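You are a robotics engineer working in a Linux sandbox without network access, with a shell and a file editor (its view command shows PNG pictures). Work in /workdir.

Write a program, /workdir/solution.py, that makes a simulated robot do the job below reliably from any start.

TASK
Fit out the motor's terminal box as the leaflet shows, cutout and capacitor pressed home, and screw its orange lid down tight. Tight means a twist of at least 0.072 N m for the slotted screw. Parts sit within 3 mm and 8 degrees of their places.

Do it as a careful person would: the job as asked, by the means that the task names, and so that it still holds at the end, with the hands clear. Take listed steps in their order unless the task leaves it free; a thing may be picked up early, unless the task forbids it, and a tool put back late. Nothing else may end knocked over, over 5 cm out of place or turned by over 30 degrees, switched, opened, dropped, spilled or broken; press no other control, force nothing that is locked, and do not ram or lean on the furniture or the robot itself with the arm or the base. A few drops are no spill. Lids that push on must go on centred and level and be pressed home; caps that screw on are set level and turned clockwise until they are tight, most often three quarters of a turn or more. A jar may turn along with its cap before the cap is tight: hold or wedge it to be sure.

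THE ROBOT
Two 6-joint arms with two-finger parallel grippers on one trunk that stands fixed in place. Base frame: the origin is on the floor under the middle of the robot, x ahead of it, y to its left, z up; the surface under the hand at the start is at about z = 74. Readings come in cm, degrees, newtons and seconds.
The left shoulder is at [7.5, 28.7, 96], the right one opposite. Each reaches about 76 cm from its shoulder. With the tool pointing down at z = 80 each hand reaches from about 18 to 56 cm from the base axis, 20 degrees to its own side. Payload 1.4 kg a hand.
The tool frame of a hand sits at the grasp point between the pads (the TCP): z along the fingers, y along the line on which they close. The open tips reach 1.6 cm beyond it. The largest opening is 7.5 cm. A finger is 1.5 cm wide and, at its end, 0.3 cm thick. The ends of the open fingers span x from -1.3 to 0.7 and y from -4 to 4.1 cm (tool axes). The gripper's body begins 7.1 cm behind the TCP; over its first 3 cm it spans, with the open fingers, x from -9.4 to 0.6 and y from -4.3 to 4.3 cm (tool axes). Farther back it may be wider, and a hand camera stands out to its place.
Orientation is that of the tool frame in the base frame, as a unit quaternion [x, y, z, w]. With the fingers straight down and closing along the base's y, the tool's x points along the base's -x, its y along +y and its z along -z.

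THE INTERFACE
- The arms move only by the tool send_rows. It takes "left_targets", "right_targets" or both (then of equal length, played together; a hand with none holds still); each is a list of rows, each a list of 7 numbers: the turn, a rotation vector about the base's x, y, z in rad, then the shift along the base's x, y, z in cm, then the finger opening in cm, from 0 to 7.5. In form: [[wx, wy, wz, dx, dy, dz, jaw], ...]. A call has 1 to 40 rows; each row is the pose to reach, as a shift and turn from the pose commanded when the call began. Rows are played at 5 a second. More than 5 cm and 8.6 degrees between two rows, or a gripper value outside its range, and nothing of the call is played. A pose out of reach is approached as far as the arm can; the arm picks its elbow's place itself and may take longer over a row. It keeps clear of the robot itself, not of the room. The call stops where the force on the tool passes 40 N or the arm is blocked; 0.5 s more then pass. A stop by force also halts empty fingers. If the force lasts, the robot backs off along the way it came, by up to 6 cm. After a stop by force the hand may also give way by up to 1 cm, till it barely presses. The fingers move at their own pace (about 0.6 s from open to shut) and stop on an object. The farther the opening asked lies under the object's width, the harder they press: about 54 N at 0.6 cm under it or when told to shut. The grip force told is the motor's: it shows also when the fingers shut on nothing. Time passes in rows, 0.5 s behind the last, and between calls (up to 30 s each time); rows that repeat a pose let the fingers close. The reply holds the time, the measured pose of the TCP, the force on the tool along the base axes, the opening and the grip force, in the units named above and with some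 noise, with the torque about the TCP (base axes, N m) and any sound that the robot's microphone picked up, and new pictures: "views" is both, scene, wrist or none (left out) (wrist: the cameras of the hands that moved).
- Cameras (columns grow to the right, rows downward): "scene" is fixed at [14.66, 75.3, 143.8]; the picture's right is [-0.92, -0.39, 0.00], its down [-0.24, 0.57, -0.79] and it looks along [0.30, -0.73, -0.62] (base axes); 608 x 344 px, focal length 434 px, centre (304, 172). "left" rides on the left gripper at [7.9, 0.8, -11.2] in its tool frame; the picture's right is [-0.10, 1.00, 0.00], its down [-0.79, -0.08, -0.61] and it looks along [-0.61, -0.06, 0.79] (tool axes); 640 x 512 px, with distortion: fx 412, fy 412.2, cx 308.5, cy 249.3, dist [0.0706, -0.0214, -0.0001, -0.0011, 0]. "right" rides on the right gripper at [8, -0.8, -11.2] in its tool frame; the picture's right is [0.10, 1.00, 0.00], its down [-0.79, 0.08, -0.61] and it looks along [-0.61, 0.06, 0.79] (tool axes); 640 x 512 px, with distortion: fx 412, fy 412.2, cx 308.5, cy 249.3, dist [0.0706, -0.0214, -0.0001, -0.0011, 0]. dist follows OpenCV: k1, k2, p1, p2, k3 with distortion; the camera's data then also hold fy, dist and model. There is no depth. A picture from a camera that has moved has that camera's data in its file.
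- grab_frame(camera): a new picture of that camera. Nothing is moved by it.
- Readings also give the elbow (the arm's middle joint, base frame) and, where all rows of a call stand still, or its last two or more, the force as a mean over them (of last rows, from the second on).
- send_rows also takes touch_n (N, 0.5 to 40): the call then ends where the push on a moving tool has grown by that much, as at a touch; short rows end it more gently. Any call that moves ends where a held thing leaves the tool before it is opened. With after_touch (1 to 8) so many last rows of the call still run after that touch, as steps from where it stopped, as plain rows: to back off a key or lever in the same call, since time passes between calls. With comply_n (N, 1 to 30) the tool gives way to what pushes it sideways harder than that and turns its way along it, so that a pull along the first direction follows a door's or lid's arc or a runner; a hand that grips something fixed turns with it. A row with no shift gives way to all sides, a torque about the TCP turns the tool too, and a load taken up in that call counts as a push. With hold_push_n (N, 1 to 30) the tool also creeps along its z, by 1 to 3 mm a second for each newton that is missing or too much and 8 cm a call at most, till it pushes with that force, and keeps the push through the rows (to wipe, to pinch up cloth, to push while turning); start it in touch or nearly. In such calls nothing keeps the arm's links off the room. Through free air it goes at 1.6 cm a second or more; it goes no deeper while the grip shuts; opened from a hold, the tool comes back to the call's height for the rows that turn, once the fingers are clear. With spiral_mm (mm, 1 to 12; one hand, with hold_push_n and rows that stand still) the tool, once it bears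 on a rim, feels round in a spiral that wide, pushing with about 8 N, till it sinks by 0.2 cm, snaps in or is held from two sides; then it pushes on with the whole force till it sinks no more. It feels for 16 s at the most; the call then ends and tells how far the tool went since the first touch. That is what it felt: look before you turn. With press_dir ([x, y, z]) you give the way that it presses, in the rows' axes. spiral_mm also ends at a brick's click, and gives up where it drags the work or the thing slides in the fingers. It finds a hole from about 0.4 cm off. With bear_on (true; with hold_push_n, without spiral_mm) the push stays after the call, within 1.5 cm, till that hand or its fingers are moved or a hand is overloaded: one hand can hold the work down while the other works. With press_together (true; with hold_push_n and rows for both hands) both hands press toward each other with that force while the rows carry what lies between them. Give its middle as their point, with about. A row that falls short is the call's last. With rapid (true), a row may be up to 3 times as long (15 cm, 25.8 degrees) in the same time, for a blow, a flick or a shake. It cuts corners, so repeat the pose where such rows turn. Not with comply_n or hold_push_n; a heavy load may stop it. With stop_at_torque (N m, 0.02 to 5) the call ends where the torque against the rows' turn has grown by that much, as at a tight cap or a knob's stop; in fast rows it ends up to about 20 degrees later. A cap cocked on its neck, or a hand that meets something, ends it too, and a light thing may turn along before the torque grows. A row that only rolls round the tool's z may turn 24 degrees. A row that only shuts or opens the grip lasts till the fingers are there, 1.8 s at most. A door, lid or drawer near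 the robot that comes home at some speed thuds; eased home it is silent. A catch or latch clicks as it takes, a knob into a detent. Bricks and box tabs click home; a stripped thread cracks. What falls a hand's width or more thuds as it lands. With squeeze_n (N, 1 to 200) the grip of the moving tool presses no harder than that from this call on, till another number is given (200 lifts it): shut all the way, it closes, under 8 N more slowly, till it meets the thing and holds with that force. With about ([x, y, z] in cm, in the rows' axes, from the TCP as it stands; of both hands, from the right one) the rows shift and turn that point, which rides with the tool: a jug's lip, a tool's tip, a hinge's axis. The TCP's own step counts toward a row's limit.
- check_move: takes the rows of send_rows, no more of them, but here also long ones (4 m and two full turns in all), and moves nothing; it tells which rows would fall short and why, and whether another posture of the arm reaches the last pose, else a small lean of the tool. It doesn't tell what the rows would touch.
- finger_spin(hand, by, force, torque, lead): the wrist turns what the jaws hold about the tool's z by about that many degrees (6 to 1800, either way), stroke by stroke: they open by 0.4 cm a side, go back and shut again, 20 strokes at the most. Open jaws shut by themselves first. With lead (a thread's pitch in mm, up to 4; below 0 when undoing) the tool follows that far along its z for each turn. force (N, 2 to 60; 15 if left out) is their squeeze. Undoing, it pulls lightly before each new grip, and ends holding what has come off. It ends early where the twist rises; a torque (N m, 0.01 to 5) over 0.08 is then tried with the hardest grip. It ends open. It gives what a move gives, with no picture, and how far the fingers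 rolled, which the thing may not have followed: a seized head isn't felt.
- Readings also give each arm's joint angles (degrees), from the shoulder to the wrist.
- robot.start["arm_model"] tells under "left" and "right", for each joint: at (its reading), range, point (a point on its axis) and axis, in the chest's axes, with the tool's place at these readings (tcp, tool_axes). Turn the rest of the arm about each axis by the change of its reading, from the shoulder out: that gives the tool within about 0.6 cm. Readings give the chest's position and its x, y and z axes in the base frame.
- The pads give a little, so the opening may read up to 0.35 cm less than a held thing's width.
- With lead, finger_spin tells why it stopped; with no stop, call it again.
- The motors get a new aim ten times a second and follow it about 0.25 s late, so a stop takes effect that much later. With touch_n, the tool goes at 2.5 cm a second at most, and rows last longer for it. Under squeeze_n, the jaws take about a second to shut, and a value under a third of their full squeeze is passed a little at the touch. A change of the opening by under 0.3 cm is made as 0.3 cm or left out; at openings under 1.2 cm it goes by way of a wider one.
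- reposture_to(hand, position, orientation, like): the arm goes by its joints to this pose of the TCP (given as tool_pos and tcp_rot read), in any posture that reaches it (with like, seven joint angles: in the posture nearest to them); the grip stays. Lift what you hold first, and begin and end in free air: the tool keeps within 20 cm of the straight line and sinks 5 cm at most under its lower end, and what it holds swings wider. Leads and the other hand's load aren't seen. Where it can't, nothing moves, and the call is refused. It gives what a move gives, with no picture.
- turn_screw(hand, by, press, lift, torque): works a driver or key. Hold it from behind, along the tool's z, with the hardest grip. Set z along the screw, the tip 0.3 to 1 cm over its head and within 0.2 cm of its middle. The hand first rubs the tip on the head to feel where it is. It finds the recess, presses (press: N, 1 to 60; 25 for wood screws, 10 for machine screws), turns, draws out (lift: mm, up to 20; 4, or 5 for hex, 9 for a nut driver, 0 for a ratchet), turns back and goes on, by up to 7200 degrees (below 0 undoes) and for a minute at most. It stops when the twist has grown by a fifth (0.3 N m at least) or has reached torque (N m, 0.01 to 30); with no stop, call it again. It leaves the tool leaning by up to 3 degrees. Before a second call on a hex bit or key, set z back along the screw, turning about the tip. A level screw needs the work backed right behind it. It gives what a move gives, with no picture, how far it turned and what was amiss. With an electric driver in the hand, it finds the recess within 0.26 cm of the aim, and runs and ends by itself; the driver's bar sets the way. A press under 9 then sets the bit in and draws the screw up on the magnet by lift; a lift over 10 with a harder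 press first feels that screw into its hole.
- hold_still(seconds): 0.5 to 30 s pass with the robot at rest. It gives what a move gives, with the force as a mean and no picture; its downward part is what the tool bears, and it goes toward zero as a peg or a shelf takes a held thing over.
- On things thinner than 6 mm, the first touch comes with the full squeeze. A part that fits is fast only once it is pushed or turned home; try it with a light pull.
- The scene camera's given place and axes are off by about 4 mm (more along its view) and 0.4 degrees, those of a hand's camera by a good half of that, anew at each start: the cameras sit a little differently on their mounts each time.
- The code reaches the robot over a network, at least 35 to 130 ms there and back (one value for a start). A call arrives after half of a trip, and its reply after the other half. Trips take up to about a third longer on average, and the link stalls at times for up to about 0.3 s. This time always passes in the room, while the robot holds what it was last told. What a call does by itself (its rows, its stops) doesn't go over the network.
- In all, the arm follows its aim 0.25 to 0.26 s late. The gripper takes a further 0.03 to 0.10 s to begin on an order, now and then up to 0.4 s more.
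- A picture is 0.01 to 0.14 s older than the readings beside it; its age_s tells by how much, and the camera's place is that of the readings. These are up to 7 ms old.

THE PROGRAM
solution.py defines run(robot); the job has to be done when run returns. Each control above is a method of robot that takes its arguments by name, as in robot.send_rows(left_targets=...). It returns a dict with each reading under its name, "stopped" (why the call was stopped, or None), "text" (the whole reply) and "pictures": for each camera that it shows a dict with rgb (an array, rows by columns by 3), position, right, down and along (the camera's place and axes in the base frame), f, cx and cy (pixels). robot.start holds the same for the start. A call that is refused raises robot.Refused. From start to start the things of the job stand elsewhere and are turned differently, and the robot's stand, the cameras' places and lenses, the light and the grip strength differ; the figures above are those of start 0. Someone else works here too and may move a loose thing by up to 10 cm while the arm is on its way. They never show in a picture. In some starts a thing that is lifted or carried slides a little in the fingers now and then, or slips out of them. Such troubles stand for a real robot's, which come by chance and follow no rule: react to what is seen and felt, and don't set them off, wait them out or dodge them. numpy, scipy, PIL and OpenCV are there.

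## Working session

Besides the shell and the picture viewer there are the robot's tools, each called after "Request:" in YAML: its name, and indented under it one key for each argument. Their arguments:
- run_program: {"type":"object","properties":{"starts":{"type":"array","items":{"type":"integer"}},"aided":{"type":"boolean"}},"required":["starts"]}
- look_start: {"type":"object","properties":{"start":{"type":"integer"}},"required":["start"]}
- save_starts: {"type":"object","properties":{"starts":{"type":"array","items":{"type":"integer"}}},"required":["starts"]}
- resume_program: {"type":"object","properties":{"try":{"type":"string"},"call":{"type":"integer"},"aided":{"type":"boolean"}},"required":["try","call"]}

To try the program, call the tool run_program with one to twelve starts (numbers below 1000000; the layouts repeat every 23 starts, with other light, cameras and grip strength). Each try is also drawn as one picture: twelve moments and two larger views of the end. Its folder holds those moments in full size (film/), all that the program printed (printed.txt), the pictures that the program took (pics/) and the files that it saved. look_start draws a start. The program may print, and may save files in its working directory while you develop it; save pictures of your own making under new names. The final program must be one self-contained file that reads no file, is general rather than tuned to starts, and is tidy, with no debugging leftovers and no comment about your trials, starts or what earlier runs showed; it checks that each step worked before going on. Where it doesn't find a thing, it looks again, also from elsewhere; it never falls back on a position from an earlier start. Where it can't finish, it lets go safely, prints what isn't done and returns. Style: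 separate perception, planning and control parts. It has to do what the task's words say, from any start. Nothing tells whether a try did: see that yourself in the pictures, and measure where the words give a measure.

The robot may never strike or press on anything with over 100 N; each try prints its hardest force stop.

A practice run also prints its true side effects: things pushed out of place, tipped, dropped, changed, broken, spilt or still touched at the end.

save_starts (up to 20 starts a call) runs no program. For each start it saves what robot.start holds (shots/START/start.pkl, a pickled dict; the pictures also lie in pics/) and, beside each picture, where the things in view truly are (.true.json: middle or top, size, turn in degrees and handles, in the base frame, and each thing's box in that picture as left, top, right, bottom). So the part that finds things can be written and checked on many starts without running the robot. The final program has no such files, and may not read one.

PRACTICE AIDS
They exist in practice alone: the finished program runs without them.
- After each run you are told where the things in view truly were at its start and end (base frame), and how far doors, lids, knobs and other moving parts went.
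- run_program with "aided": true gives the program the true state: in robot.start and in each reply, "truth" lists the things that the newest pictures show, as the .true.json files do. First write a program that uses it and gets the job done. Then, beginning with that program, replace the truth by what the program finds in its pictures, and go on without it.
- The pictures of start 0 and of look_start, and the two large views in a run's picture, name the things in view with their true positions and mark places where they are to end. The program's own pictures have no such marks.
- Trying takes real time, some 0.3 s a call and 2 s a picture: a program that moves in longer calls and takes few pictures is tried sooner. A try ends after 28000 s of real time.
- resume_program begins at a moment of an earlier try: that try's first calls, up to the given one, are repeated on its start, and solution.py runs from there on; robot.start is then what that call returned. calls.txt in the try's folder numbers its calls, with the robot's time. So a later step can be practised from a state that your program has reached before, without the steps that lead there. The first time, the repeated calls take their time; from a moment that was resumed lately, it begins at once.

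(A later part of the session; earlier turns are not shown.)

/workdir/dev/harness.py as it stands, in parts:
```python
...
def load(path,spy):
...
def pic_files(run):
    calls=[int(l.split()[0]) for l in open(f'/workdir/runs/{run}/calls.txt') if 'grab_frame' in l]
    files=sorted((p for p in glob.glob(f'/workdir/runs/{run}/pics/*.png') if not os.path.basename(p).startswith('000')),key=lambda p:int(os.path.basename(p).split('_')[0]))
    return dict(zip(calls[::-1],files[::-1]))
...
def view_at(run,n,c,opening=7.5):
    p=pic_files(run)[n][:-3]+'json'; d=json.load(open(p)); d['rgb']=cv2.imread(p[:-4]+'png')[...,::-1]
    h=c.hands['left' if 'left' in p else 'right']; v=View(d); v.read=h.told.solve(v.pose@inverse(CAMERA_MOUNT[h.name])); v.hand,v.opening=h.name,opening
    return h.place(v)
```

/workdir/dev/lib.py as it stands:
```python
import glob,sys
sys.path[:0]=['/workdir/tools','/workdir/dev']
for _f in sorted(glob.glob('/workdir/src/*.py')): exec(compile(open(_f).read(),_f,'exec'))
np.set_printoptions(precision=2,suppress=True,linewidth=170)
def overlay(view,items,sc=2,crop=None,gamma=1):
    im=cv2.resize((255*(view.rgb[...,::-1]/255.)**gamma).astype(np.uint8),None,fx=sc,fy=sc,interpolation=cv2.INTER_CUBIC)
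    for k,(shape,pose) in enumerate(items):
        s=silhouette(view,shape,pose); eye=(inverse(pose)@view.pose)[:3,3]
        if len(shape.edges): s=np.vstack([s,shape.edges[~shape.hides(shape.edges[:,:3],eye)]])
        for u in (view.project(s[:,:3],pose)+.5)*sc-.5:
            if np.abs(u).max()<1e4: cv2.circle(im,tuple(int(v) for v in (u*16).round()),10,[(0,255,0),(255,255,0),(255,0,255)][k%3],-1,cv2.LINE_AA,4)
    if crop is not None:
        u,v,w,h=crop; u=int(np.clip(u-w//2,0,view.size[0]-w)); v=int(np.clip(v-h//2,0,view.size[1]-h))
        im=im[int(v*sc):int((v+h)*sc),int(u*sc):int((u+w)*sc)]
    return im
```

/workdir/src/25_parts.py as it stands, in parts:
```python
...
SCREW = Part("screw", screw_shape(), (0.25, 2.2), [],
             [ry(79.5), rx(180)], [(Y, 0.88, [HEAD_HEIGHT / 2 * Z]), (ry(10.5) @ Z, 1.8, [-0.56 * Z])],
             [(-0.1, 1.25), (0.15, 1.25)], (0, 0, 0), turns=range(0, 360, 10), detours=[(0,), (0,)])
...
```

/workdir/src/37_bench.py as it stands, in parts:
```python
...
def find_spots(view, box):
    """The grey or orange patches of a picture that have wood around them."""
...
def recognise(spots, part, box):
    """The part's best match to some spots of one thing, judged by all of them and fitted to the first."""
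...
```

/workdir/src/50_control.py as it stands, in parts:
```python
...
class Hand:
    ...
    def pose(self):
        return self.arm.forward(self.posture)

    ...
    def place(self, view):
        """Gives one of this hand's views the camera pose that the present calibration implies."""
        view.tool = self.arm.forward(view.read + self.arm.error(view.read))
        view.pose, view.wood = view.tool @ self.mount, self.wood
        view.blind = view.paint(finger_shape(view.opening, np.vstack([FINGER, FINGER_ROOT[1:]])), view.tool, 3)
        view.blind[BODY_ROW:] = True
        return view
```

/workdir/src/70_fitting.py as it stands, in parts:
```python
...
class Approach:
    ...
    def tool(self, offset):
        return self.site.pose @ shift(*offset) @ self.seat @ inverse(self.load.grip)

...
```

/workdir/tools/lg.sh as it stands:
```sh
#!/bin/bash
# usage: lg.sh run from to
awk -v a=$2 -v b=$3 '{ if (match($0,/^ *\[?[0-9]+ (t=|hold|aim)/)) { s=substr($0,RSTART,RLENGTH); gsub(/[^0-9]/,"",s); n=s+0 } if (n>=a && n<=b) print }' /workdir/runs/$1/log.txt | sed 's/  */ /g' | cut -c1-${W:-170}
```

```bash
cd /workdir && cat src/70_fitting.py
```

```text
class Load:
    """A part in a hand: its grip is its pose in the tool's frame."""

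    def __init__(self, hand, part, grip, width):
        self.hand, self.part, self.grip, self.width = hand, part, grip, width

    def felt(self):
        return -0.36 < self.hand.opening - self.width < 0.25

    def like(self, grip):
        return angle_between(self.grip, grip) < 5 and np.linalg.norm((self.grip - grip)[:3, 3]) < 0.3

    def easiest(self, stations, space, nearer=0.0):
        """The station at which the part is best let go as it is held now, with the fingers allowed nearer to things."""
        eased = [Station(s.pose, s.spare, s.rise, s.touch - nearer, s.steepest) for s in stations]
        return easiest_stop(eased, space, self.grip, self.width)

    def check(self, view, screens=(), least=2.0):
        """Makes sure that the part is still held; returns whether it has moved by more than least pixels."""
        fit = fit_held(view, self.part, self.grip, screens)
        if not self.felt() or fit.share < 0.45:
            raise Trouble(f"the {self.part.name} is not in the fingers as it should be")
        before = view.tool @ self.grip
        ends = np.array([self.part.low, self.part.high])
        moved = np.abs(view.project(ends, fit.pose) - view.project(ends, before)).max() > least
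        if moved:
            self.grip = inverse(view.tool) @ fit.pose
        return moved


class Site:
    """The box, or the lid once it is on, as one arm's camera last saw it, with the parts that are in it."""

    def __init__(self, cell, hand):
        self.cell, self.hand, self.pose = cell, hand, cell.box
        self.shape = LID.shape if any(part is LID for part, _ in cell.placed) else BOX
        self.parts = [(part.shape, seat) for part, seat in cell.placed if self.shape is BOX or part is SCREW]

    def screens(self):
        return [(shape, self.pose @ seat) for shape, seat in self.parts + [(self.shape, np.eye(4))]]

    def sight(self, held=()):
        """Takes a picture and fits the site's pose to it; held lists shapes and their grips."""
        return self.fit_to(self.hand.look(), held)

    def fit_to(self, view, held=(), wide=False):
        screens = self.screens()[:-1] + [(shape, view.tool @ grip) for shape, grip in held]
        known, tilt = self.pose, 0.7
        if self.shape is not BOX:
            known, tilt = frame(rz(heading(known[:3, 0])), known[:3, 3]), 0.5
            self.shape = closed_box(self.cell.lid_slip, *walls_in_view(view, known))
        self.fit = track_box(view, self.shape, known, belief((tilt, tilt, 0.7), 0.5), screens, wide)
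        if self.fit.share < 0.45 or self.fit.count < 25:
            self.cell.astray = True
            raise Trouble("the box does not look as expected")
        self.pose = self.fit.pose
        if self.fit.share > 0.8 and self.fit.count > 90:
            self.cell.follow_box(self.pose)
        return view


class Approach:
    """A held part on its way to a seat. Offsets are those of its lowest point, in the site's axes."""

    flicker, spread = 2.0, 1.0

    def __init__(self, load, site, station, space, rng):
        self.load, self.hand, self.site, self.station, self.space, self.rng = load, load.hand, site, station, space, rng
        self.seating, self.doubt, self.first_grip = SEATINGS[load.part], None, load.grip
        self.seat = shift(z=-self.seating.release) @ inverse(site.pose) @ station.pose

    def tool(self, offset):
        return self.site.pose @ shift(*offset) @ self.seat @ inverse(self.load.grip)

    def offset(self):
        foot = [self.load.part.low * Z]
        return (apply(inverse(self.site.pose) @ self.hand.pose @ self.load.grip, foot) - apply(self.seat, foot))[0]

    def sight(self):
        view = self.site.sight([(self.load.part.shape, self.load.grip)])
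        if self.load.check(view, self.site.screens(), self.flicker if self.doubt else 2.0) or self.doubt is None:
            sight = unit((view.tool @ self.load.grip - view.pose)[:3, 3]) @ self.site.pose[:3, :3]
            self.doubt = Doubt(sight, self.spread, self.rng)
            if not (self.load.like(self.first_grip) or self.load.easiest([self.station], self.space, 0.3)):
                raise Trouble(f"the {self.load.part.name} has slid too far in the fingers")

    def first_aim(self):
        return np.zeros(3)

    def is_inside(self, aim):
        return (self.offset() - aim)[2] < self.seating.inside

    def work_in(self, command, height):
        """Pushes straight down on a part that is only part of the way in, and rocks it a little."""
        if height < self.seating.inside:
            return
        for newtons in (3, 6):
            here = self.offset()
            for sway in (0.25 * X, -0.25 * X, 0.25 * Y, -0.25 * Y, 0 * Z):
                self.hand.bear(self.tool(here + sway - 0.3 * Z), (self.site.pose @ self.seat)[:3, 3], newtons, 1)
            if self.offset()[2] < self.seating.inside - 0.25:
                break
        self.sight()

    def find_way_in(self, tries=30):
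        """Touches down lightly till the part sinks past the height at which a miss is stopped, correcting the
        command each time by a share of the miss that the camera saw. Returns the command for the seat."""
        seating, entry, doubt = self.seating, max(self.seating.ledges), None
        self.hand.reach(self.tool((0, 0, entry + 0.7)), 0.3)
        self.sight()
        for count in range(tries):
            if doubt is not self.doubt:
                aim = self.first_aim()
                doubt, command, since = self.doubt, self.tool(aim), count
            command[2, 3] = self.tool(aim)[2, 3]
            self.hand.dip(command, *((entry + 0.7, seating.trial) if count > since else (entry + 1, entry + 0.5)))
            self.sight()
            if (self.offset() - aim)[2] < entry - 0.2 and np.linalg.norm(self.offset()[:2]) < 0.5:
                self.work_in(command, (self.offset() - aim)[2])
            last, miss, inside = aim, self.offset() - aim, self.is_inside(aim)
            aside = np.linalg.norm(miss[:2])
            if inside and aside < 0.5 and abs(miss[1]) < seating.slack * (1 + count / 10):
                return command
            if not inside and count > since and doubt is self.doubt:
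                self.doubt.stopped_at(self.offset(), seating.ledges)
                aim, miss = self.doubt.aim(self.rng), miss * min(1.0, 0.5 / aside)
            command[:3, 3] += self.site.pose[:3, :3] @ (aim - last - max(0.4, 1 / (1 + 0.4 * (count - since))) * miss)
        raise Trouble(f"the {self.load.part.name} does not go in")

    def lower(self, command):
        """Lowers the part that has found its way in, and pushes on it."""
        if self.seating.push:
            heights = np.arange(self.seating.trial, -0.1, -0.3)
            self.hand.follow([self.hand.arm.solve(shift(z=z) @ command) for z in (*heights, -0.1)])
        for newtons in np.arange(3, self.seating.push + 1, 3):
            if not self.hand.snapped:
                self.hand.bear(shift(z=-0.1) @ command, (self.site.pose @ self.seat)[:3, 3], newtons)
        self.hand.ease()

    def go_in(self):
        self.sight()
        self.lower(self.find_way_in())


class HeldTooDeep(Trouble):
    """A screw does not stand out far enough from the fingertips."""


class Threading(Approach):
    """A screw on its way through the lid into the box. The pictures don't tell its height well, so that is felt,
    and it is let go only when it stands in the thread."""

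    flicker, spread, groundings = 4.0, 1.7, 0

    def first_aim(self):
        """Touches the lid beside the hole."""
        beside = 0.4 * np.sign(self.seat[:3, 3]) * (1, 1, 0)
        command = self.tool(beside)
        self.hand.dip(command, SHANK_LENGTH + 1, SHANK_LENGTH + 0.5)
        self.sight()
        command[:2, 3] -= self.site.pose[:2, :2] @ (self.offset() - beside)[:2]
        self.hand.dip(command, SHANK_LENGTH + 0.7, self.seating.trial - 0.1)
        self.sight()
        self.doubt.stopped_at(self.offset(), self.seating.ledges)
        return self.doubt.aim(self.rng)

    def is_inside(self, aim):
        """Whether the screw is surely past the box's rim, or likely so with the fingertips down on the lid."""
        chance = self.doubt.chance_below(self.offset()[2], min(self.seating.ledges) - 0.08)
        grounded = lowest_point(inverse(self.site.pose) @ self.hand.pose, self.hand.opening) < LID_PLATE + 0.1
        self.groundings += grounded and chance <= 0.4
        if self.groundings > 2:
            raise HeldTooDeep("the fingertips meet the lid before the screw is in")
        return chance > (0.4 if grounded else 0.9)

    def work_in(self, command, height):
        self.hand.follow([self.hand.arm.solve(shift(z=z) @ command) for z in (0.4, 0.2, 0.0, 0.0)])
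        self.sight()


class Covering(Approach):
    """The lid on its way onto the box. It hides the box, which is therefore sighted from beside it."""

    def lookouts(self):
        """Offsets at which the box is in sight: on both sides of it where the arm can get there."""
        offsets = np.array([(x, 0, self.seating.above) for x in (-5.5, 5.5, -4, 4)])
        tools = np.array([self.tool(offset) for offset in offsets])
        cost = sum(self.space.work_cost(shift(z=z) @ tools, self.load.width) for z in (0, 1))
        if not np.isfinite(cost).any():
            raise Trouble("the box cannot be seen past the lid")
        return offsets[np.isfinite(cost)][:2]

    def aim_from(self, lookouts):
        poses = []
        for offset in lookouts:
            self.hand.reach(self.tool(offset + Z))
            self.hand.dip(self.tool(offset), 1, 0)
            self.sight()
            poses.append(self.site.pose)
        self.site.pose = poses[0] @ from_twist(twist(inverse(poses[0]) @ poses[-1]) / 2)
        self.hand.reach(self.tool(self.seating.above * Z))

    def hover(self):
        """The command that brings the lid right over the box, as it lies in the fingers after that."""
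        for _ in range(4):
            command = self.hand.land(self.tool(0 * Z), 1.7, 0.9)
            if not self.load.check(self.hand.look()):
                return command
        raise Trouble("the lid keeps sliding in the fingers")

    def set_on(self, command):
        """Lowers the lid till its lips are between the walls, and a little to one side if they land on these.
        Returns whether that worked."""
        asides, aim = itertools.cycle((0.1, -0.1, 0.2, -0.2, 0.0)), 0.0
        for count in range(11):
            self.hand.dip(command, 1.5, self.seating.trial)
            x, y, z = self.offset()
            inside = z < self.seating.inside + 0.006 * count
            if inside and abs(y) < self.seating.slack * (1 + count / 3):
                return True
            if not inside and count % 2 and self.load.check(self.hand.look(), least=4.0):
                break
            aim, gain = x if inside else next(asides) if abs(x - aim) < 0.06 else aim, max(0.7 - 0.1 * count, 0.4)
            command = shift(*self.site.pose[:3, :3] @ (0.7 * (aim - x), -gain * y, 0)) @ command
        self.hand.reach(shift(z=self.seating.above) @ self.hand.pose, 0.3)
        return False

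    def go_in(self):
        for _ in range(3):
            self.load.check(self.hand.look())
            self.aim_from(self.lookouts())
            if self.set_on(self.hover()):
                return
        raise Trouble("the lid does not go onto the box")


class Driver:
    """Turns one screw home with the fingertips, stroke by stroke."""

    def __init__(self, site, tools):
        self.site, self.hand, self.tools = site, site.hand, tools
        self.commands, self.sure, self.press = None, 0, STROKE_PRESS

    def miss(self):
        """How far the fingertips are from where a stroke begins."""
        return (apply(self.hand.pose, [TIP_Z * Z]) - apply(self.site.pose @ self.tools[0], [TIP_Z * Z]))[0]

    def take_hold(self):
        """Comes down around the head and shuts the fingers on it; the camera checks the first landings."""
        hand = self.hand
        for count in range(8):
            hand.dip(self.commands[0], STROKE_LIFT, -self.press)
            if self.sure < 2 or np.linalg.norm(self.miss()[:2]) > 0.15:
                self.site.sight()
                miss = self.miss()
                self.commands[:, :2, 3] -= (0.8 if count == self.sure == 0 else 0.5) * miss[:2]
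                self.commands[:, 2, 3] = (self.site.pose @ self.tools)[:, 2, 3]
                self.sure = self.sure + 1 if np.linalg.norm(miss[:2]) < 0.12 else 0
                if np.linalg.norm(miss[:2]) > 0.2:
                    continue
                if miss[2] > 0.25 and self.press < 0.6:
                    self.press += 0.1
            hand.set_jaw(0)
            if 0.6 < hand.opening < 1.1:
                return
            self.sure = 0
            self.let_go(0)
        raise Trouble("a screw's head cannot be gripped")

    def let_go(self, step):
        """Opens the fingers at a step of the stroke. Shut ones rise first, lest they wedge between head and hood."""
        if self.hand.opening < 0.6:
            self.hand.follow([self.hand.arm.solve(shift(z=STROKE_LIFT) @ self.commands[step])] * 3)
        self.hand.set_jaw(STROKE_OPENING)

    def stroke(self):
        """One turn and the way back; returns the degrees turned and whether the twist ended the turn."""
        hand, tight = self.hand, False
        self.take_hold()
        postures = hand.arm.solve(shift(z=-self.press) @ self.commands)
        try:
            hand.follow([*postures[1:], postures[-1]], stop_at_torque=TIGHT_TORQUE)
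        except Stopped as stop:
            tight, self.sure = "torque" in str(stop), min(self.sure, 1)
        reached = int(np.argmin(np.linalg.norm(postures - hand.posture, axis=1)))
        turned, held = 5.0 * reached, hand.opening > 0.6
        self.let_go(reached)
        hand.follow(hand.arm.solve(shift(z=STROKE_LIFT) @ self.commands[[reached, *range(reached, -1, -1)]]))
        return turned * held, tight and held and turned < 45

    def tighten(self, degrees):
        """Strokes till the twist has stopped two of them in a row; False if these degrees don't lead to that."""
        self.site.sight()
        self.commands, stops = self.site.pose @ self.tools, 0
        while degrees > 0 and stops < 2:
            turned, tight = self.stroke()
            degrees, stops = degrees - max(turned, 30), stops + 1 if tight else 0
        return stops == 2


class Fitter(Workcell):
    """Takes the parts from the bench and puts them into their places."""

    def __init__(self, robot):
        super().__init__(robot)
        self.aimed, self.depths, self.manner = None, collections.defaultdict(float), None

    def grip_deeper(self, by):
        """Changes how far the fingertips go past a screw's head when they come as they did last time."""
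        self.depths[self.manner] = np.clip(self.depths[self.manner] + by, -0.3, 0.3)

    def touch_down(self, hand, thing, move):
        """Sets the open fingertips on the bench, which tells how far away that is, and then around a thing: the
        nearer to their lowest corner, the less they have to keep clear of the place that it goes to."""
        lean = (thing.pose @ move.tool)[2, 0]
        self.manner = hand.name, lean > 0
        grasp = move.tool @ shift(x=lean * (0.25 * (lean > 0) + 0.42 * (not move.final) + 2 * self.depths[self.manner]))
        command = thing.pose @ grasp
        for count in range(7):
            hand.dip(command, 1.5, -0.5 if count else -0.7)
            thing.pose = pose = find_at_fingertips(hand.look(), thing)
            miss = (pose @ grasp - hand.pose)[:2, 3]
            if np.hypot(*miss @ rz(heading(hand.pose[:3, 1]))[:2, :2] * (0.45, 1)) < 0.1 + 0.025 * count:
                return
            command = frame((pose @ grasp)[:3, :3], (*(command[:2, 3] + miss / (1 + 0.3 * count)), (pose @ grasp)[2, 3]))
        raise Trouble(f"the fingers do not get around the {thing.part.name}")

    def pick(self, thing, move):
        hand, part = self.hands[move.hand], thing.part
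        self.travel(hand, hand.arm.solve(shift(z=BENCH_RISE) @ thing.pose @ move.tool), move.opening)
        pose = find_again(hand.look(), thing)
        if pose is None:
            if thing.on_box():
                self.lose(thing)
            raise Trouble(f"the {part.name} is no longer where it was")
        thing.pose = pose
        if part is SCREW:
            self.touch_down(hand, thing, move)
        else:
            hand.settle(shift(z=0.8) @ pose @ move.tool, (0.1, 0.1, 0.3), 3)
            hand.reach(pose @ move.tool, 0.3)
        self.load = self.pinch_askew(hand, thing, move) if move.askew else self.grip_squarely(hand, thing, move)
        by_an_edge = part is SCREW and hand.opening < 0.735 and self.depths[self.manner] < 0.2
        if by_an_edge or not self.load.felt():
            if part is SCREW:
                self.grip_deeper(0.12)
            self.let_go(BENCH_RISE, BENCH_SPARE)
            raise Trouble(f"the fingers did not close on the {part.name} as they should")
        self.loose.remove(thing)
        hand.reach(shift(z=BENCH_RISE) @ hand.pose)
        hand.rest()
        if not move.askew:
            self.load.check(hand.look(), least=0.0)

    def grip_squarely(self, hand, thing, move):
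        grip = move.grip.copy()
        grip[[0, 2], 3] = (inverse(hand.pose) @ thing.pose)[[0, 2], 3]
        hand.set_jaw(0)
        return Load(hand, thing.part, grip, move.width)

    def pinch_askew(self, hand, thing, move):
        """Shuts the jaws while the tool sinks, so that the lower finger stays down."""
        posture = hand.arm.solve(shift(z=-move.sink - 0.3 * (thing.part is not LID)) @ hand.pose)
        hand.jaw = (move.opening + move.width) / 2
        hand.send([hand.command + posture - hand.posture], 0.2)
        hand.set_jaw(0)
        return Load(hand, thing.part, move.grip, max(hand.opening, 0.7))

    def rake(self, thing, move):
        """Sets the shut fingertips down behind a part, or on its far edge, and draws it along the bench."""
        hand = self.hands[move.hand]
        self.travel(hand, hand.arm.solve(shift(z=RAKE_RISE) @ thing.pose @ move.tool), 0)
        seen = find_again(hand.look(), thing)
        start = (thing.pose if seen is None else frame(thing.pose[:3, :3], seen[:3, 3])) @ move.tool
        hand.settle(shift(z=0.7) @ start, (0.1, 0.1, 0.3), 3)
        hand.reach(shift(z=-0.5) @ start, 0.3)
        thing.pose = shift(*move.stroke - 0.7 * unit(move.stroke)) @ thing.pose
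        hand.reach(shift(*move.stroke - 0.5 * Z) @ start, 0.15)
        hand.reach(shift(*move.stroke + RAKE_RISE * Z) @ start, 0.3)
        hand.rest()

    def let_go(self, rise, spare):
        hand, width = self.load.hand, max(self.load.width, self.load.hand.opening)
        hand.set_jaw(width + spare)
        self.load = None
        hand.reach(shift(z=rise) @ hand.pose, 0.3)
        hand.rest()

    def free_stop(self):
        """The station on the bench at which the held part is set down most easily."""
        load, space = self.load, self.space(self.load.hand)
        stops = bench_stops(load.part, {0} | set().union(*load.part.detours), space, self.clutter, self.box)
        tight = [Station(stop.pose, 0.5, stop.rise, -0.3) for stop in stops]
        for options in (stops, tight, [any_way_up(stop, load.part, load.grip, load.width) for stop in stops]):
            stop = load.easiest(options, space)
            if stop:
                return stop
        raise Missing(f"there is no room to set the {load.part.name} down")

    def put_down(self, station=None):
        """Sets the held part down on the bench: at this station if the part lies well in the fingers for that."""
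        load, hand = self.load, self.load.hand
        for _ in range(3):
            station, grip = station or self.free_stop(), load.grip
            self.travel(hand, hand.arm.solve(shift(z=station.rise) @ station.pose @ inverse(grip)))
            if hand.opening < EMPTY:
                raise Trouble(f"the {load.part.name} has slipped out of the fingers")
            load.width = load.width if load.felt() else hand.opening
            with contextlib.suppress(Trouble):
                load.check(hand.look())
            if load.like(grip) or load.easiest([station], self.space(hand), 0.4):
                break
            station = None
        else:
            raise Trouble(f"the {load.part.name} keeps sliding in the fingers")
        hand.reach(shift(z=-0.7) @ station.pose @ inverse(load.grip), 0.15)
        hand.ease()
        rest = int(np.argmax([rest[2, :3] @ station.pose[2, :3] for rest in load.part.rests]))
        self.loose.append(Thing(load.part, rest, hand.pose @ load.grip))
        self.aimed = None
        self.let_go(station.rise, station.spare)

    def insert(self, station):
        """Sets the held part into its seat and lets go. The site and the seat that it aims at are kept."""
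        hand, kind = self.load.hand, {LID: Covering, SCREW: Threading}.get(self.load.part, Approach)
        approach = kind(self.load, Site(self, hand), station, self.space(hand), self.rng)
        self.travel(hand, hand.arm.solve(approach.tool(approach.seating.above * Z)))
        self.aimed = approach.site, approach.seat
        for either in self.hands.values():
            either.snapped = False
        try:
            approach.go_in()
        except HeldTooDeep:
            self.grip_deeper(-0.15)
            raise
        self.let_go(station.rise, station.spare)

    def poise(self, place, newtons, opening, yaws):
        """Brings the fingertips over a place in the box's frame. Returns the hand, the tool's pose with them at
        the place, and where that is."""
        plan = plan_press([self.space(hand) for hand in self.usable], self.box @ shift(*place), newtons, opening, yaws)
        if plan is None:
            raise Missing("the fingertips cannot get to it")
        hand, tool = self.hands[plan[0]], inverse(self.box) @ plan[1]
        site = Site(self, hand)
        self.travel(hand, hand.arm.solve(shift(z=3) @ self.box @ tool), opening)
        site.sight()
        hand.settle(shift(z=0.9) @ site.pose @ tool, (0.08, 0.08, 0.2), 3)
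        return hand, site.pose @ tool, apply(site.pose, [place])[0]

    def centre_capacitor(self, seat):
        """Slides the capacitor along its clips by shutting the fingers lightly on its two ends."""
        hand, tool, _ = self.poise(seat[:3, 3] + 0.7 * Z, 0, FULL_OPENING, (0, 180))
        hand.settle(tool, (0.15, 0.06, 0.15), 3)
        hand.set_jaw(2 * CAPACITOR.high[1] - 0.2, 5)
        hand.set_jaw(FULL_OPENING)
        hand.reach(shift(z=3) @ tool, 0.3)

    def press_home(self, part, seat):
        """Presses on a part's top with the fingertips, harder and harder till it is heard to snap."""
        opening, sunk = (1.4, 0.25) if part is CAPACITOR else (0.0, 0.0)
        yaws = [yaw for yaw in range(0, 360, 10) if not opening or abs(wrap(yaw - 90, 180)) <= 30]
        hand, tool, top = self.poise(seat[:3, 3] + (part.high - sunk) * Z, HARDEST_PRESS, opening, yaws)
        hand.reach(shift(z=-0.25) @ tool, 0.15)
        with contextlib.suppress(Stopped):
            hand.press(shift(z=-0.25) @ tool, top)
        hand.follow([hand.arm.solve(tool)], 0.5)
        hand.reach(shift(z=3) @ tool, 0.3)

    def goals(self, part, seats):
        """The stations at which a part is let go over these seats."""
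        seating, (spare, touch) = SEATINGS[part], {LID: (1.2, 0.1), SCREW: (0.7, 0.0)}.get(part, (0.5, 0.1))
        rise, steepest = seating.above - seating.release, 45 if part is SCREW else 90
        return [Station(self.box @ shift(z=seating.release) @ seat, spare, rise, touch, steepest) for seat in seats]

    def plan(self, thing, goals):
        """The first move that brings a loose part towards one of the goals, or None."""
        part, spaces = thing.part, [self.space(hand, thing) for hand in self.usable]
        stops = functools.partial(bench_stops, part, part.detours[thing.rest], spaces[0], self.clutter, self.box)
        moves = plan_moves(part, on_bench(part, thing.pose), goals, stops, spaces)
        move = moves[0] if moves else plan_fetch(thing, stops(), spaces, self.rng)
        return move if move and not move.doubtful() else plan_rake(thing, spaces, self.clutter, self.rng) or move

    def next_move(self, thing, goals):
        """Plans a move. Where there is no sure one, more looks clear the map, and then its margins are cut."""
        views, move = [], None
        for count, self.clutter.slack in enumerate((0.0, 0.0, 0.7, 1.5)):
            if count:
                views.append(self.look_at(thing.pose[:3, 3], 25, views))
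                self.study(views[-1:])
            move = self.plan(thing, goals) or move
            if move and not move.doubtful():
                break
        if move is None:
            raise Missing(f"the {thing.part.name} lies where it cannot be gripped")
        return move

    def target(self, move, goals):
        """The station that a move can end at, given how the part truly lies in the fingers; or None."""
        if self.load.like(move.grip):
            return move.target
        stations, nearer = (goals, 0.12) if move.final else ([move.target], 0.4)
        return self.load.easiest(stations, self.space(self.load.hand), nearer)

    def recover(self):
        """After trouble: lifts the hand clear and, if it still holds a part, sets that down on the bench."""
        for hand in self.out:
            with contextlib.suppress(Stopped):
                if not self.load and hand.jaw < hand.opening - 0.3:
                    hand.set_jaw(hand.opening + 0.8)
                if hand.opening < hand.jaw - 0.5 and hand.opening < 1.5:
                    hand.set_jaw(0)
                hand.lead = np.zeros(6)
                hand.reach(shift(z=np.clip(RIM_Z + 5 - hand.pose[2, 3], 0, 3)) @ hand.pose, 0.3)
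                hand.rest()
        if self.load and self.load.hand.opening >= EMPTY:
            self.put_down()
        elif self.load:
            self.lost.append(self.load.hand.pose[:3, 3])
            self.load = None
        views = []
        while self.astray and len(views) < 3:
            views.append(self.look_at(self.box[:3, 3], 26, views, steepest=35))
            with contextlib.suppress(Trouble):
                Site(self, self.hands[views[-1].hand]).fit_to(views[-1], wide=True)
```

```bash
cd /workdir && cat src/80_steps.py; cat dev/short.py; cat dev/harness.py
```

```text
class Job(Fitter):
    """The leaflet's steps, each tried till it is seen to have worked."""

    def __init__(self, robot):
        super().__init__(robot)
        self.holes = [frame(pos=hole + LID_PLATE * Z) for hole in HOLES]

    def persist(self, step, tries=10):
        """Does a step, and starts it over after any trouble that may be mended."""
        for attempt in range(tries):
            try:
                if attempt:
                    self.recover()
                return step()
            except Trouble as trouble:
                if isinstance(trouble, Missing) or attempt == tries - 1:
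                    raise
                print(f"Trying again: {trouble}.")
            finally:
                if self.clutter:
                    self.clutter.slack = 0.0

    def look_over(self):
        self.persist(self.survey, 3)
        self.map_bench(list(PARTS) + [SCREW] * (len(self.holes) - 1))

    def bring(self, part, seats):
        """Fetches a part, if need be by way of other places on the bench, and sets it into one of the seats."""
        goals = self.goals(part, seats)
        for _ in range(6):
            thing = self.locate(part)
            move = self.next_move(thing, goals)
            if move.stroke is not None:
                self.rake(thing, move)
                continue
            self.pick(thing, move)
            station = self.target(move, goals)
            if station and move.final:
                self.insert(station)
                return
            self.put_down(station)
        raise Trouble(f"the {part.name} does not get any nearer to its place")

    def sightings_of(self, place, distance, count=3, near=None, **wishes):
        """Pictures of a place in the box's frame from several sides, each with the site fitted to it. If a hand
        is near a site, its picture comes first."""
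        views = []
        if near:
            with contextlib.suppress(Trouble):
                yield near.sight(), near
        for _ in range(count):
            views.append(self.look_at(apply(self.box, [place])[0], distance, views, **wishes))
            site = Site(self, self.hands[views[-1].hand])
            with contextlib.suppress(Trouble):
                yield site.fit_to(views[-1]), site

    def seated(self, part, site, seat):
        """How far a part is from its seat, or None if it isn't there. Pictures that show it near its seat have to
        outnumber those that show it well away."""
        votes, tolerance = 0, {CAPACITOR: (0.3, 0.8, 0.45), SCREW: (0.45, 0.45, 0.6)}.get(part, (0.3, 0.3, 0.45))
        for view, site in self.sightings_of(seat[:3, 3], 18, 4, site):
            pose = find_seated(view, part, site.pose @ seat, site.screens())
            if pose is not None:
                offset = (inverse(site.pose) @ pose - seat)[:3, 3]
                miss = np.linalg.norm(offset / tolerance)
                votes += int(miss < 1) - int(miss > 1.5)
                if votes > 0:
                    return offset
        return None

    def install(self, part, seats):
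        """Sets a part into one of the seats, unless it has dropped into one in a try that went wrong. Returns
        the seat and how far the part is from it."""
        for fresh in (False, True):
            if fresh:
                self.bring(part, seats)
            if self.aimed:
                site, seat = self.aimed[0], self.aimed[1] @ shift(z=SCREW_STANDS * (part is SCREW))
                offset = self.seated(part, site if fresh else None, seat)
                self.aimed = None
                if offset is not None:
                    self.placed.append((part, seat))
                    return seat, offset
        self.lost.append(self.box[:3, 3])
        raise Trouble(f"the {part.name} is not in its place")

    def fit(self, part):
        seat, offset = self.persist(functools.partial(self.install, part, part.seats))
        off_centre = itertools.chain([abs(offset[1]) > 0.15], itertools.repeat(True))

        def home():
            return not SEATINGS[part].snaps or any(hand.snapped for hand in self.hands.values())

        def press():
            if not home() and part is CAPACITOR and next(off_centre):
                self.centre_capacitor(seat)
            if not home():
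                self.press_home(part, seat)
            if not home():
                raise Trouble(f"the {part.name} has not snapped home")

        self.persist(press, 4)

    def lid_offset(self):
        """The lid's pose in the box's frame, seen from the side; None if no picture shows it on the box."""
        views = []
        for _ in range(4):
            views.append(self.look_at(self.box[:3, 3] - Z, 22, views, self.box[:3, 0], 72, apply(self.box, WALLS.points)))
            offset = lid_on_box(views[-1], self.box)
            if offset is not None:
                return offset
        return None

    def cover(self):
        """Puts the lid on, and lifts and sets it again till its holes are over the box's."""
        aim = np.eye(4)
        for count in range(6):
            self.bring(LID, [aim @ seat for seat in LID.seats])
            self.aimed = None
            self.placed.append((LID, np.eye(4)))
            offset = self.lid_offset()
            if offset is not None and abs(offset[1, 3]) < LID_PLAY + 0.02 * count and offset[2, 3] < LID_LIP / 2:
                self.lid_slip = offset[1, 3]
                self.holes = [shift(y=-self.lid_slip) @ hole for hole in self.holes]
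                return
            self.placed.pop()
            self.loose.append(Thing(LID, 0, self.box))
            self.loose[-1].pose = self.box @ (np.eye(4) if offset is None else offset)
            aim = aim if offset is None or abs(offset[1, 3]) > 0.25 else shift(y=-0.7 * offset[1, 3]) @ aim
        raise Trouble("the lid does not sit squarely on the box")

    def screw_in(self, hole):
        """The entry of the screw that stands in a hole, among the placed parts; or None."""
        return next((p for p in self.placed if p[0] is SCREW and np.allclose(hole[:2, 3], p[1][:2, 3])), None)

    def start_screw(self):
        free = [hole for hole in self.holes if not self.screw_in(hole)]
        self.install(SCREW, [hole @ turn for hole in free for turn in SCREW.seats])

    def screw_height(self, hole):
        """How high a screw's head stands over the lid, seen from the side; None if no picture shows it."""
        for view, site in self.sightings_of(hole[:3, 3], 15, along=self.box[:3, 1], steepest=65):
            height = head_height(view, site.pose @ hole, site.screens())
            if height is not None:
                return height
        return None

    def tighten(self, hole):
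        screw = self.screw_in(hole)
        if screw is None:
            raise Missing("there is no screw in this hole")
        others = [entry for entry in self.placed if entry is not screw]
        self.placed = others
        try:
            plan = plan_strokes([self.space(hand) for hand in self.usable], (self.box @ hole)[:3, 3])
            if plan is None:
                raise Missing("the screw cannot be reached for turning")
            hand = self.hands[plan[0]]
            self.travel(hand, hand.arm.solve(shift(z=STROKE_LIFT + 1) @ plan[1][0]), STROKE_OPENING)
            tight = Driver(Site(self, hand), inverse(self.box) @ plan[1]).tighten(1.4 * SCREW_TURN)
            hand.reach(shift(z=1.5) @ hand.pose)
            height = self.screw_height(hole)
        finally:
            self.placed = others + [screw]
        if not tight or height is None or height > SCREW_SEATED + 0.15:
            raise Trouble("a screw is not yet tight on the lid")
        self.placed = others + [(SCREW, hole @ shift(z=SCREW_SEATED))]

    def steps(self):
        """Each step's name, the step, and whether the later ones depend on it."""
        yield "look over the bench", self.look_over, True
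        for part in FITTINGS:
            yield f"fit the {part.name}", functools.partial(self.fit, part), True
        yield "put the lid on", functools.partial(self.persist, self.cover), True
        for number in range(len(self.holes)):
            yield f"set screw {number + 1}", functools.partial(self.persist, self.start_screw), False
        for number in (0, 3, 1, 2):
            turn = functools.partial(self.tighten, self.holes[number])
            yield f"tighten the screw in hole {number + 1}", functools.partial(self.persist, turn, 4), False

    def withdraw(self):
        """Sets down what a hand still holds and takes both arms away from the work."""
        for step in (self.recover, *(functools.partial(self.park, hand) for hand in self.hands.values())):
            try:
                self.persist(step, 3)
            except Exception as trouble:
                print(f"While withdrawing: {trouble}.")


def run(robot):
    job, undone, blocked = Job(robot), [], False
    for name, step, needed in job.steps():
        try:
            if not blocked:
                step()
                continue
        except Exception as trouble:
            print(f"Could not {name}: {trouble}.")
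            job.withdraw()
            blocked = needed or job.load is not None
        undone.append(name)
    job.withdraw()
    print("Not done: " + "; ".join(undone) + "." if undone else "The box is fitted out and its lid is screwed down.")
from full import *
def few(self, degrees):
    self.site.sight(); self.commands = self.site.pose @ self.tools
    for _ in range(4): self.stroke()
    return True
Driver.tighten=few
_hh=lib.head_height
lib.head_height=lambda *a:(_hh(*a),0.0)[1]
Spy.cap=2700
import lib, pickle, io, os, time, json
from lib import *
class Spy:
    """wraps the robot: counts calls, logs replies, keeps the truth"""
    cap=6000
    def __init__(s,robot,n=0):
        s.r=robot; s.start=robot.start; s.n=n; s.log=[]; s.Refused=robot.Refused; s.truth=robot.start.get('truth'); s.t=robot.start.get('time',0); s.last=robot.start; s.tag=''; s.all={}
    def __getattr__(s,k):
        f=getattr(s.r,k)
        def call(**kw):
            if s.t>Spy.cap: raise TimeoutError(f'cap at {s.t}')
            r=f(**kw); s.n+=1
            if r.get('pictures') and 'truth' in r: s.truth=r['truth']; s.all.update({(t['name'],tuple(np.round(t['centre']))):t for t in s.truth})
            s.t=r.get('time',s.t); s.last=r
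            extra=note(r)
            if extra and k!='grab_frame': print(f'  [{s.n} t={s.t}] {extra[:260]}')
            q={a:b for a,b in r.items() if a not in ('pictures','truth')}
            s.log.append((s.n,k,kw,q,s.tag))
            return r
        return call
    def save(s): pickle.dump(s.log,open('spy.pkl','wb'))
    def true(s,name): return [t for t in s.truth or [] if name in t['name']]
def note(r):
    return ' | '.join(l for l in r['text'].split('\n') if l.strip() and not any(l.startswith(p) for p in ('time:','left_','right_','chest','stops so far','left joints','right joints')))
BYNAME={p.name:p for p in PARTS}
class P(pickle.Pickler):
    def persistent_id(s,o): return 'robot' if isinstance(o,Spy) else o.name if isinstance(o,Part) else None
def dump(obj,spy,name):
    with open(f'{name}.ck','wb') as f: P(f).dump((spy.n,obj))
    print(f'CHECKPOINT {name} call {spy.n} t={spy.t}')
def load(path,spy):
    class U(pickle.Unpickler):
        def persistent_load(s,i): return spy if i=='robot' else BYNAME[i]
    n,obj=U(open(path,'rb')).load()
    if spy: spy.n=n
    for k,v in dict(lid_slip=0.0,astray=False,impostors=[]).items(): obj.__dict__.setdefault(k,v)
    cl=getattr(obj,'clutter',None)
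    if cl is not None and 'known' in cl.__dict__: cl.explained={MOTOR: cl.__dict__.pop('known')}
    return obj
def spylog(run):
    L=pickle.load(open(f'/workdir/runs/{run}/spy.pkl','rb'))
    for e in L:
        for p in e[3].get('pictures',{}).values(): p['rgb']=cv2.imdecode(p['rgb'],1)
    return L
def save_overlay(name,view,items,centre=None,size=200,sc=3):
    crop=None if centre is None else (*view.project(np.array([centre]))[0],size,size)
    cv2.imwrite(f'{name}.jpg',overlay(view,items,sc if crop else 1,crop,.65))
def true_box(spy):
    m=spy.true('motor')[0]; return frame(rz(m['yaw']+90),[*m['centre'][:2],88.6])@shift(0,.9,0)
def resume(robot,path):
    spy=Spy(robot); c=load(path,spy)
    for h in c.hands.values(): h.take(spy.start)
    return spy,c
def checkpoints():
    import glob,re
    out=[]
    for p in sorted(glob.glob('/workdir/runs/*/printed.txt')+glob.glob('/workdir/runs/*/log.txt'),reverse=True):
        if int(p.split('/')[-2][:3])>=53:
            for name,n,t in re.findall(r'CHECKPOINT (\S+) call (\d+) t=([\d.]+)',open(p).read()):
                if os.path.exists(os.path.dirname(p)+'/'+name+'.ck'): out.append((p.split('/')[-2],name,int(n),float(t)))
    return out
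def surveyed(n):
    r=[c for c in checkpoints() if c[0].endswith(f'_start{n}') and c[1]=='survey'][0]; return load(f'/workdir/runs/{r[0]}/survey.ck',None)
def matching(robot):
    for r,name,n,t in sorted(checkpoints(),key=lambda c:abs(c[3]-robot.start['time']))[:6]:
        c=load(f'/workdir/runs/{r}/{name}.ck',None)
        if all(np.allclose(h.reply[k+'_tool_pos'],robot.start[k+'_tool_pos'],atol=.4) for k,h in c.hands.items()): return f'/workdir/runs/{r}/{name}.ck'
SHAPES={'BOX':BOX,'CLOSED':closed_box(0.0),'WALLS':WALLS,'HEAD':HEAD,**{p.name+' shape':p.shape for p in PARTS}}
class Light(pickle.Pickler):
    def persistent_id(s,o):
        if isinstance(o,Part): return ('part',o.name)
        if isinstance(o,Shape): return next((('shape',k) for k,v in SHAPES.items() if v is o),None)
        if isinstance(o,View) and hasattr(o,'call'): return ('view',{k:v for k,v in o.__dict__.items() if k not in('rgb','blind')})
@functools.lru_cache(None)
def pic_files(run):
    calls=[int(l.split()[0]) for l in open(f'/workdir/runs/{run}/calls.txt') if 'grab_frame' in l]
    files=sorted((p for p in glob.glob(f'/workdir/runs/{run}/pics/*.png') if not os.path.basename(p).startswith('000')),key=lambda p:int(os.path.basename(p).split('_')[0]))
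    return dict(zip(calls[::-1],files[::-1]))
def rebuild_view(run,d):
    v=View.__new__(View); v.__dict__.update(d); v.rgb=cv2.imread(pic_files(run)[v.call])[...,::-1].copy()
    v.blind=v.paint(finger_shape(v.opening,np.vstack([FINGER,FINGER_ROOT[1:]])),v.tool,3); v.blind[BODY_ROW:]=True
    return v
def records(run,name,calls=None):
    """(call, args, truth) of the recorded perception calls"""
    class U(pickle.Unpickler):
        def persistent_load(s,i): return BYNAME[i[1]] if i[0]=='part' else SHAPES[i[1]] if i[0]=='shape' else rebuild_view(run,i[1])
    with open(f'/workdir/runs/{run}/records.pkl','rb') as f:
        while True:
            try: k,n,blob=pickle.load(f)
            except EOFError: return
            if k==name and (calls is None or n in calls): yield (n,*U(io.BytesIO(blob)).load())
def view_at(run,n,c,opening=7.5):
    p=pic_files(run)[n][:-3]+'json'; d=json.load(open(p)); d['rgb']=cv2.imread(p[:-4]+'png')[...,::-1]
    h=c.hands['left' if 'left' in p else 'right']; v=View(d); v.read=h.told.solve(v.pose@inverse(CAMERA_MOUNT[h.name])); v.hand,v.opening=h.name,opening
    return h.place(v)
```

```bash
cd /workdir && ls runs | tail -14; cat dev/t22.py; cat tmp/reg.txt | head -30; W=150 tools/lg.sh 074_start111 735 800 | head -60
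```

```text
072_start77
073_start77
074_start101
074_start103
074_start111
074_start114
074_start92
074_start93
074_start94
074_start95
074_start96
074_start97
074_start98
074_start99
from harness import *
for s in eval(sys.argv[1]):
    c=surveyed(s); old=list(c.loose); oldbare=c.clutter.bare.sum()
    for hand in c.hands.values(): hand.wood = wood_colour([view for view in c.views if view.hand == hand.name], c.box)
    for v in c.views: v.wood=c.hands[v.hand].wood
    c.map_bench(list(PARTS)+[SCREW]*3)
    same=lambda a,b: a.part is b.part and np.linalg.norm((a.pose-b.pose)[:2,3])<1.5
    f=lambda t:(t.part.name,np.round(t.pose[:2,3]).tolist(),round(float(t.score),2))
    print(s,len(old),len(c.loose),'gone',[f(t) for t in old if not any(same(t,u) for u in c.loose)],'new',[f(t) for t in c.loose if not any(same(t,u) for u in old)],'bare',oldbare,c.clutter.bare.sum(),'lid',[round(float(t.score),2) for t in c.loose if t.part is LID],flush=True)
94 8 9 gone [] new [('lid', [53.0, 33.0], 0.82)] bare 4327 4671 lid [0.82]
98 9 9 gone [] new [] bare 4654 4636 lid [1.03]
99 9 9 gone [] new [] bare 4760 4768 lid [1.06]
97 9 9 gone [] new [] bare 4650 4650 lid [0.96]
96 9 9 gone [] new [] bare 4830 4823 lid [1.06]
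95 9 9 gone [] new [] bare 4675 4674 lid [1.18]
93 9 9 gone [] new [] bare 4185 4330 lid [0.99]
92 9 9 gone [] new [] bare 4444 4466 lid [1.12]
114 9 9 gone [] new [] bare 4556 4556 lid [0.72]
111 9 9 gone [] new [] bare 4702 4740 lid [1.13]
103 9 9 gone [] new [] bare 4322 4344 lid [1.02]
101 9 9 gone [] new [] bare 4624 4624 lid [1.15]
67 9 9 gone [] new [] bare 4843 4843 lid [1.12]
45 9 9 gone [] new [] bare 4387 4428 lid [0.85]
12 9 9 gone [] new [] bare 4761 4758 lid [0.83]
1 9 9 gone [] new [] bare 4790 4828 lid [1.0]
51 9 9 gone [] new [] bare 4588 4588 lid [0.83]
36 9 9 gone [] new [] bare 4158 4167 lid [0.8]
16 9 9 gone [] new [] bare 4256 4263 lid [0.72]
56 9 9 gone [('lid', [59.0, -31.0], 0.71)] new [('lid', [57.0, -31.0], 0.86)] bare 4770 4784 lid [0.86]
32 9 9 gone [] new [] bare 4410 4410 lid [1.07]
62 9 9 gone [] new [] bare 4048 4078 lid [0.85]
22 9 9 gone [] new [] bare 4148 4133 lid [0.9]
7 8 8 gone [] new [] bare 4551 4563 lid [1.04]
[736 t=1417] seated [-0.81 2.21 0.27 -0.04 -0.01 -0.08] [(-4.2, 5.5, 0.4, 0, -67.0), (-4.3, -5.5, 0.4, 0, -137.0), (4.4, -5.5, 0.4, 0, -61.0)]
CHECKPOINT s8 call 736 t=1417.1
[736 t=1417] ===== set screw 4
[739 t=1424] stock [('screw', [47.0, -3.0])]
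[745 t=1440] PLAN screw [46.64 -2.25] rest 0 score 0.80 left final lean 39 cost 11.2 true ([46.9, -2.6, 74.9], 180, -105.0)
 again [-0.27 0.18 0.55 0.29]
 tips [-0.26 -0.06 1.52]
[757 t=1470] TROUBLE the fingers did not close on the screw as they should
Trying again: the fingers did not close on the screw as they should.
[767 t=1489] PLAN screw [47.06 -3. ] rest 0 score 0.80 left stop [39.41 12.97] lean -40 cost 23.1 true ([47.2, -2.7, 74.9], 180, -105.0)
 again None
[770 t=1502] TROUBLE the screw is no longer where it was
Trying again: the screw is no longer where it was.
[778 t=1516] PLAN screw [47.01 -2.91] rest 0 score 0.80 left stop [39.41 12.97] lean -40 cost 23.1 true ([47.2, -2.7, 74.9], 180, -105.0)
 again None
[781 t=1528] TROUBLE the screw is no longer where it was
Trying again: the screw is no longer where it was.
[794 t=1557] PLAN screw [47.04 -2.87] rest 0 score 0.80 left stop [39.41 12.97] lean -40 cost 23.2 true ([47.2, -2.7, 74.9], 180, -105.0)
 again None
[797 t=1570] TROUBLE the screw is no longer where it was
Trying again: the screw is no longer where it was.
```

```bash
cd /workdir/dev && cat > t23.py <<'EOF'
from harness import *
run='074_start111'
c=load(f'/workdir/runs/{run}/s8.ck',None)
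for p,_ in c.placed: pass
calls=[n for n in sorted(pic_files(run)) if 736<n<1114]
print(calls)
c.loose=[]
for n in calls:
    v=view_at(run,n,c)
    if np.linalg.norm(v.tool[:3,3]-(47.2,-2.7,74.9))<5: continue
    spots=[s for s in find_spots(v,c.box) if np.linalg.norm(s.place[:2]-(47.2,-2.7))<2.5]
    if not spots: print(n,'no spot'); continue
    t=recognise(spots[:1],SCREW,c.box)
    print(n,'rest',t.rest,np.round(t.pose[:3,3],2),'score %.2f lead %.2f'%(t.score,t.lead),'dist %.1f'%np.linalg.norm(v.pose[:3,3]-t.pose[:3,3]), 'area %.2f'%spots[0].area)
EOF
python t23.py
```

```text
[739, 743, 745, 751, 753, 761, 763, 765, 767, 770, 776, 778, 781, 787, 789, 791, 794, 797, 803, 806, 808, 810, 812, 814, 824, 826, 828, 834, 837, 839, 841, 843, 845, 847, 849, 851, 857, 859, 861, 863, 865, 868, 872, 874, 876, 878, 881, 884, 887, 889, 891, 894, 896, 898, 900, 902, 905, 908, 911, 913, 916, 919, 922, 925, 927, 929, 931, 933, 935, 937, 939, 941, 943, 945, 947, 950, 954, 959, 961, 963, 965, 967, 970, 972, 974, 977, 980, 985, 987, 993, 995, 997, 1006, 1008, 1014, 1020, 1022, 1024, 1026, 1028, 1030, 1034, 1037, 1046, 1049, 1051, 1053, 1055, 1059, 1062, 1070, 1073, 1075, 1077, 1079, 1083, 1086, 1094, 1097, 1099, 1101, 1106, 1108, 1110]
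739 rest 1 [46.91 -2.57 74.33] score 0.85 lead 0.00 dist 47.9 area 1.10
743 rest 1 [46.73 -2.12 74.33] score 0.72 lead 0.00 dist 18.9 area 0.79
745 rest 0 [47.   -2.33 74.49] score 0.88 lead 0.03 dist 20.6 area 0.85
761 rest 1 [47.1  -2.98 74.33] score 0.82 lead 0.00 dist 18.4 area 0.83
763 rest 1 [47.11 -3.03 74.33] score 0.82 lead 0.00 dist 22.8 area 0.94
765 rest 0 [47.33 -3.1  74.49] score 0.86 lead 0.01 dist 21.8 area 1.16
767 rest 0 [47.13 -3.12 74.49] score 0.93 lead 0.06 dist 22.1 area 1.02
776 rest 1 [47.14 -2.86 74.33] score 0.71 lead 0.00 dist 19.2 area 0.83
778 rest 1 [47.07 -3.02 74.33] score 0.84 lead 0.00 dist 19.8 area 1.01
787 rest 1 [47.03 -3.   74.33] score 0.71 lead 0.00 dist 19.4 area 0.87
789 rest 1 [47.09 -3.25 74.33] score 0.83 lead 0.00 dist 20.6 area 0.97
791 rest 0 [47.12 -3.15 74.49] score 0.87 lead 0.01 dist 21.6 area 0.99
794 rest 1 [46.94 -3.08 74.33] score 0.82 lead 0.00 dist 22.6 area 0.95
803 rest 1 [46.9  -3.18 74.33] score 0.85 lead 0.00 dist 19.7 area 0.85
824 rest 1 [47.15 -3.43 74.33] score 0.77 lead 0.00 dist 19.3 area 0.82
826 rest 1 [47.18 -3.62 74.33] score 0.85 lead 0.00 dist 21.8 area 0.95
828 rest 0 [47.35 -3.62 74.49] score 0.89 lead 0.04 dist 22.0 area 1.01
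834 rest 1 [47.2  -2.97 74.33] score 0.84 lead 0.00 dist 22.7 area 0.90
857 rest 1 [47.17 -3.08 74.33] score 0.81 lead 0.00 dist 19.4 area 0.77
859 rest 1 [47.21 -2.93 74.33] score 0.81 lead 0.00 dist 20.5 area 0.82
861 rest 1 [47.1  -2.82 74.33] score 0.68 lead 0.00 dist 29.3 area 0.83
863 rest 1 [47.05 -2.84 74.33] score 0.73 lead 0.00 dist 17.9 area 0.76
865 rest 0 [47.26 -2.88 74.49] score 0.70 lead 0.05 dist 20.1 area 0.66
868 rest 0 [47.36 -3.17 74.49] score 0.92 lead 0.08 dist 21.0 area 0.97
872 rest 1 [47.06 -2.97 74.33] score 0.78 lead 0.00 dist 20.2 area 0.79
874 rest 1 [47.11 -3.13 74.33] score 0.83 lead 0.00 dist 27.3 area 0.83
876 rest 1 [47.14 -3.02 74.33] score 0.82 lead 0.00 dist 29.9 area 0.90
878 rest 1 [47.08 -3.07 74.33] score 0.64 lead 0.00 dist 32.8 area 0.65
881 no spot
884 no spot
887 rest 0 [47.03 -2.98 74.49] score 0.78 lead 0.01 dist 39.7 area 0.79
889 rest 1 [47.11 -3.14 74.33] score 0.84 lead 0.00 dist 33.1 area 0.95
891 no spot
894 rest 0 [47.05 -3.03 74.49] score 0.89 lead 0.11 dist 28.7 area 0.88
896 no spot
898 no spot
900 no spot
902 no spot
905 no spot
908 no spot
911 no spot
913 no spot
916 no spot
919 no spot
922 no spot
925 no spot
927 no spot
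929 rest 0 [47.37 -3.67 74.49] score 0.85 lead 0.04 dist 37.7 area 1.27
931 no spot
933 no spot
935 no spot
937 no spot
939 no spot
941 no spot
943 no spot
945 rest 1 [47.47 -3.78 74.33] score 0.80 lead 0.00 dist 51.5 area 1.02
947 no spot
950 no spot
954 rest 1 [47.32 -3.53 74.33] score 0.78 lead 0.00 dist 41.2 area 1.22
959 no spot
961 no spot
963 no spot
965 no spot
967 no spot
970 no spot
972 rest 1 [47.16 -3.03 74.33] score 0.82 lead 0.00 dist 22.3 area 0.84
974 rest 1 [47.22 -3.06 74.33] score 0.84 lead 0.00 dist 21.5 area 0.88
977 rest 0 [47.14 -2.71 74.49] score 0.79 lead 0.08 dist 20.6 area 0.77
985 rest 1 [47.03 -2.78 74.33] score 0.78 lead 0.00 dist 20.0 area 0.76
987 rest 1 [47.19 -2.81 74.33] score 0.83 lead 0.00 dist 20.1 area 0.88
1006 rest 1 [47.62 -3.23 74.33] score 0.70 lead 0.00 dist 19.9 area 0.85
1008 rest 1 [47.78 -3.61 74.33] score 0.86 lead 0.00 dist 20.0 area 1.04
1020 rest 1 [47.49 -2.7  74.33] score 0.81 lead 0.00 dist 20.5 area 0.74
1022 rest 0 [47.75 -2.8  74.49] score 0.78 lead 0.09 dist 21.0 area 0.72
1037 no spot
1046 no spot
1049 no spot
1051 rest 0 [47.48 -2.06 74.49] score 0.00 lead 0.01 dist 25.3 area 23.99
1053 no spot
1055 no spot
1059 no spot
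1062 no spot
1070 no spot
1073 no spot
1075 no spot
1077 no spot
1079 no spot
1083 no spot
1086 no spot
1094 no spot
1097 no spot
1099 no spot
1101 no spot
1106 no spot
1108 no spot
1110 no spot
```

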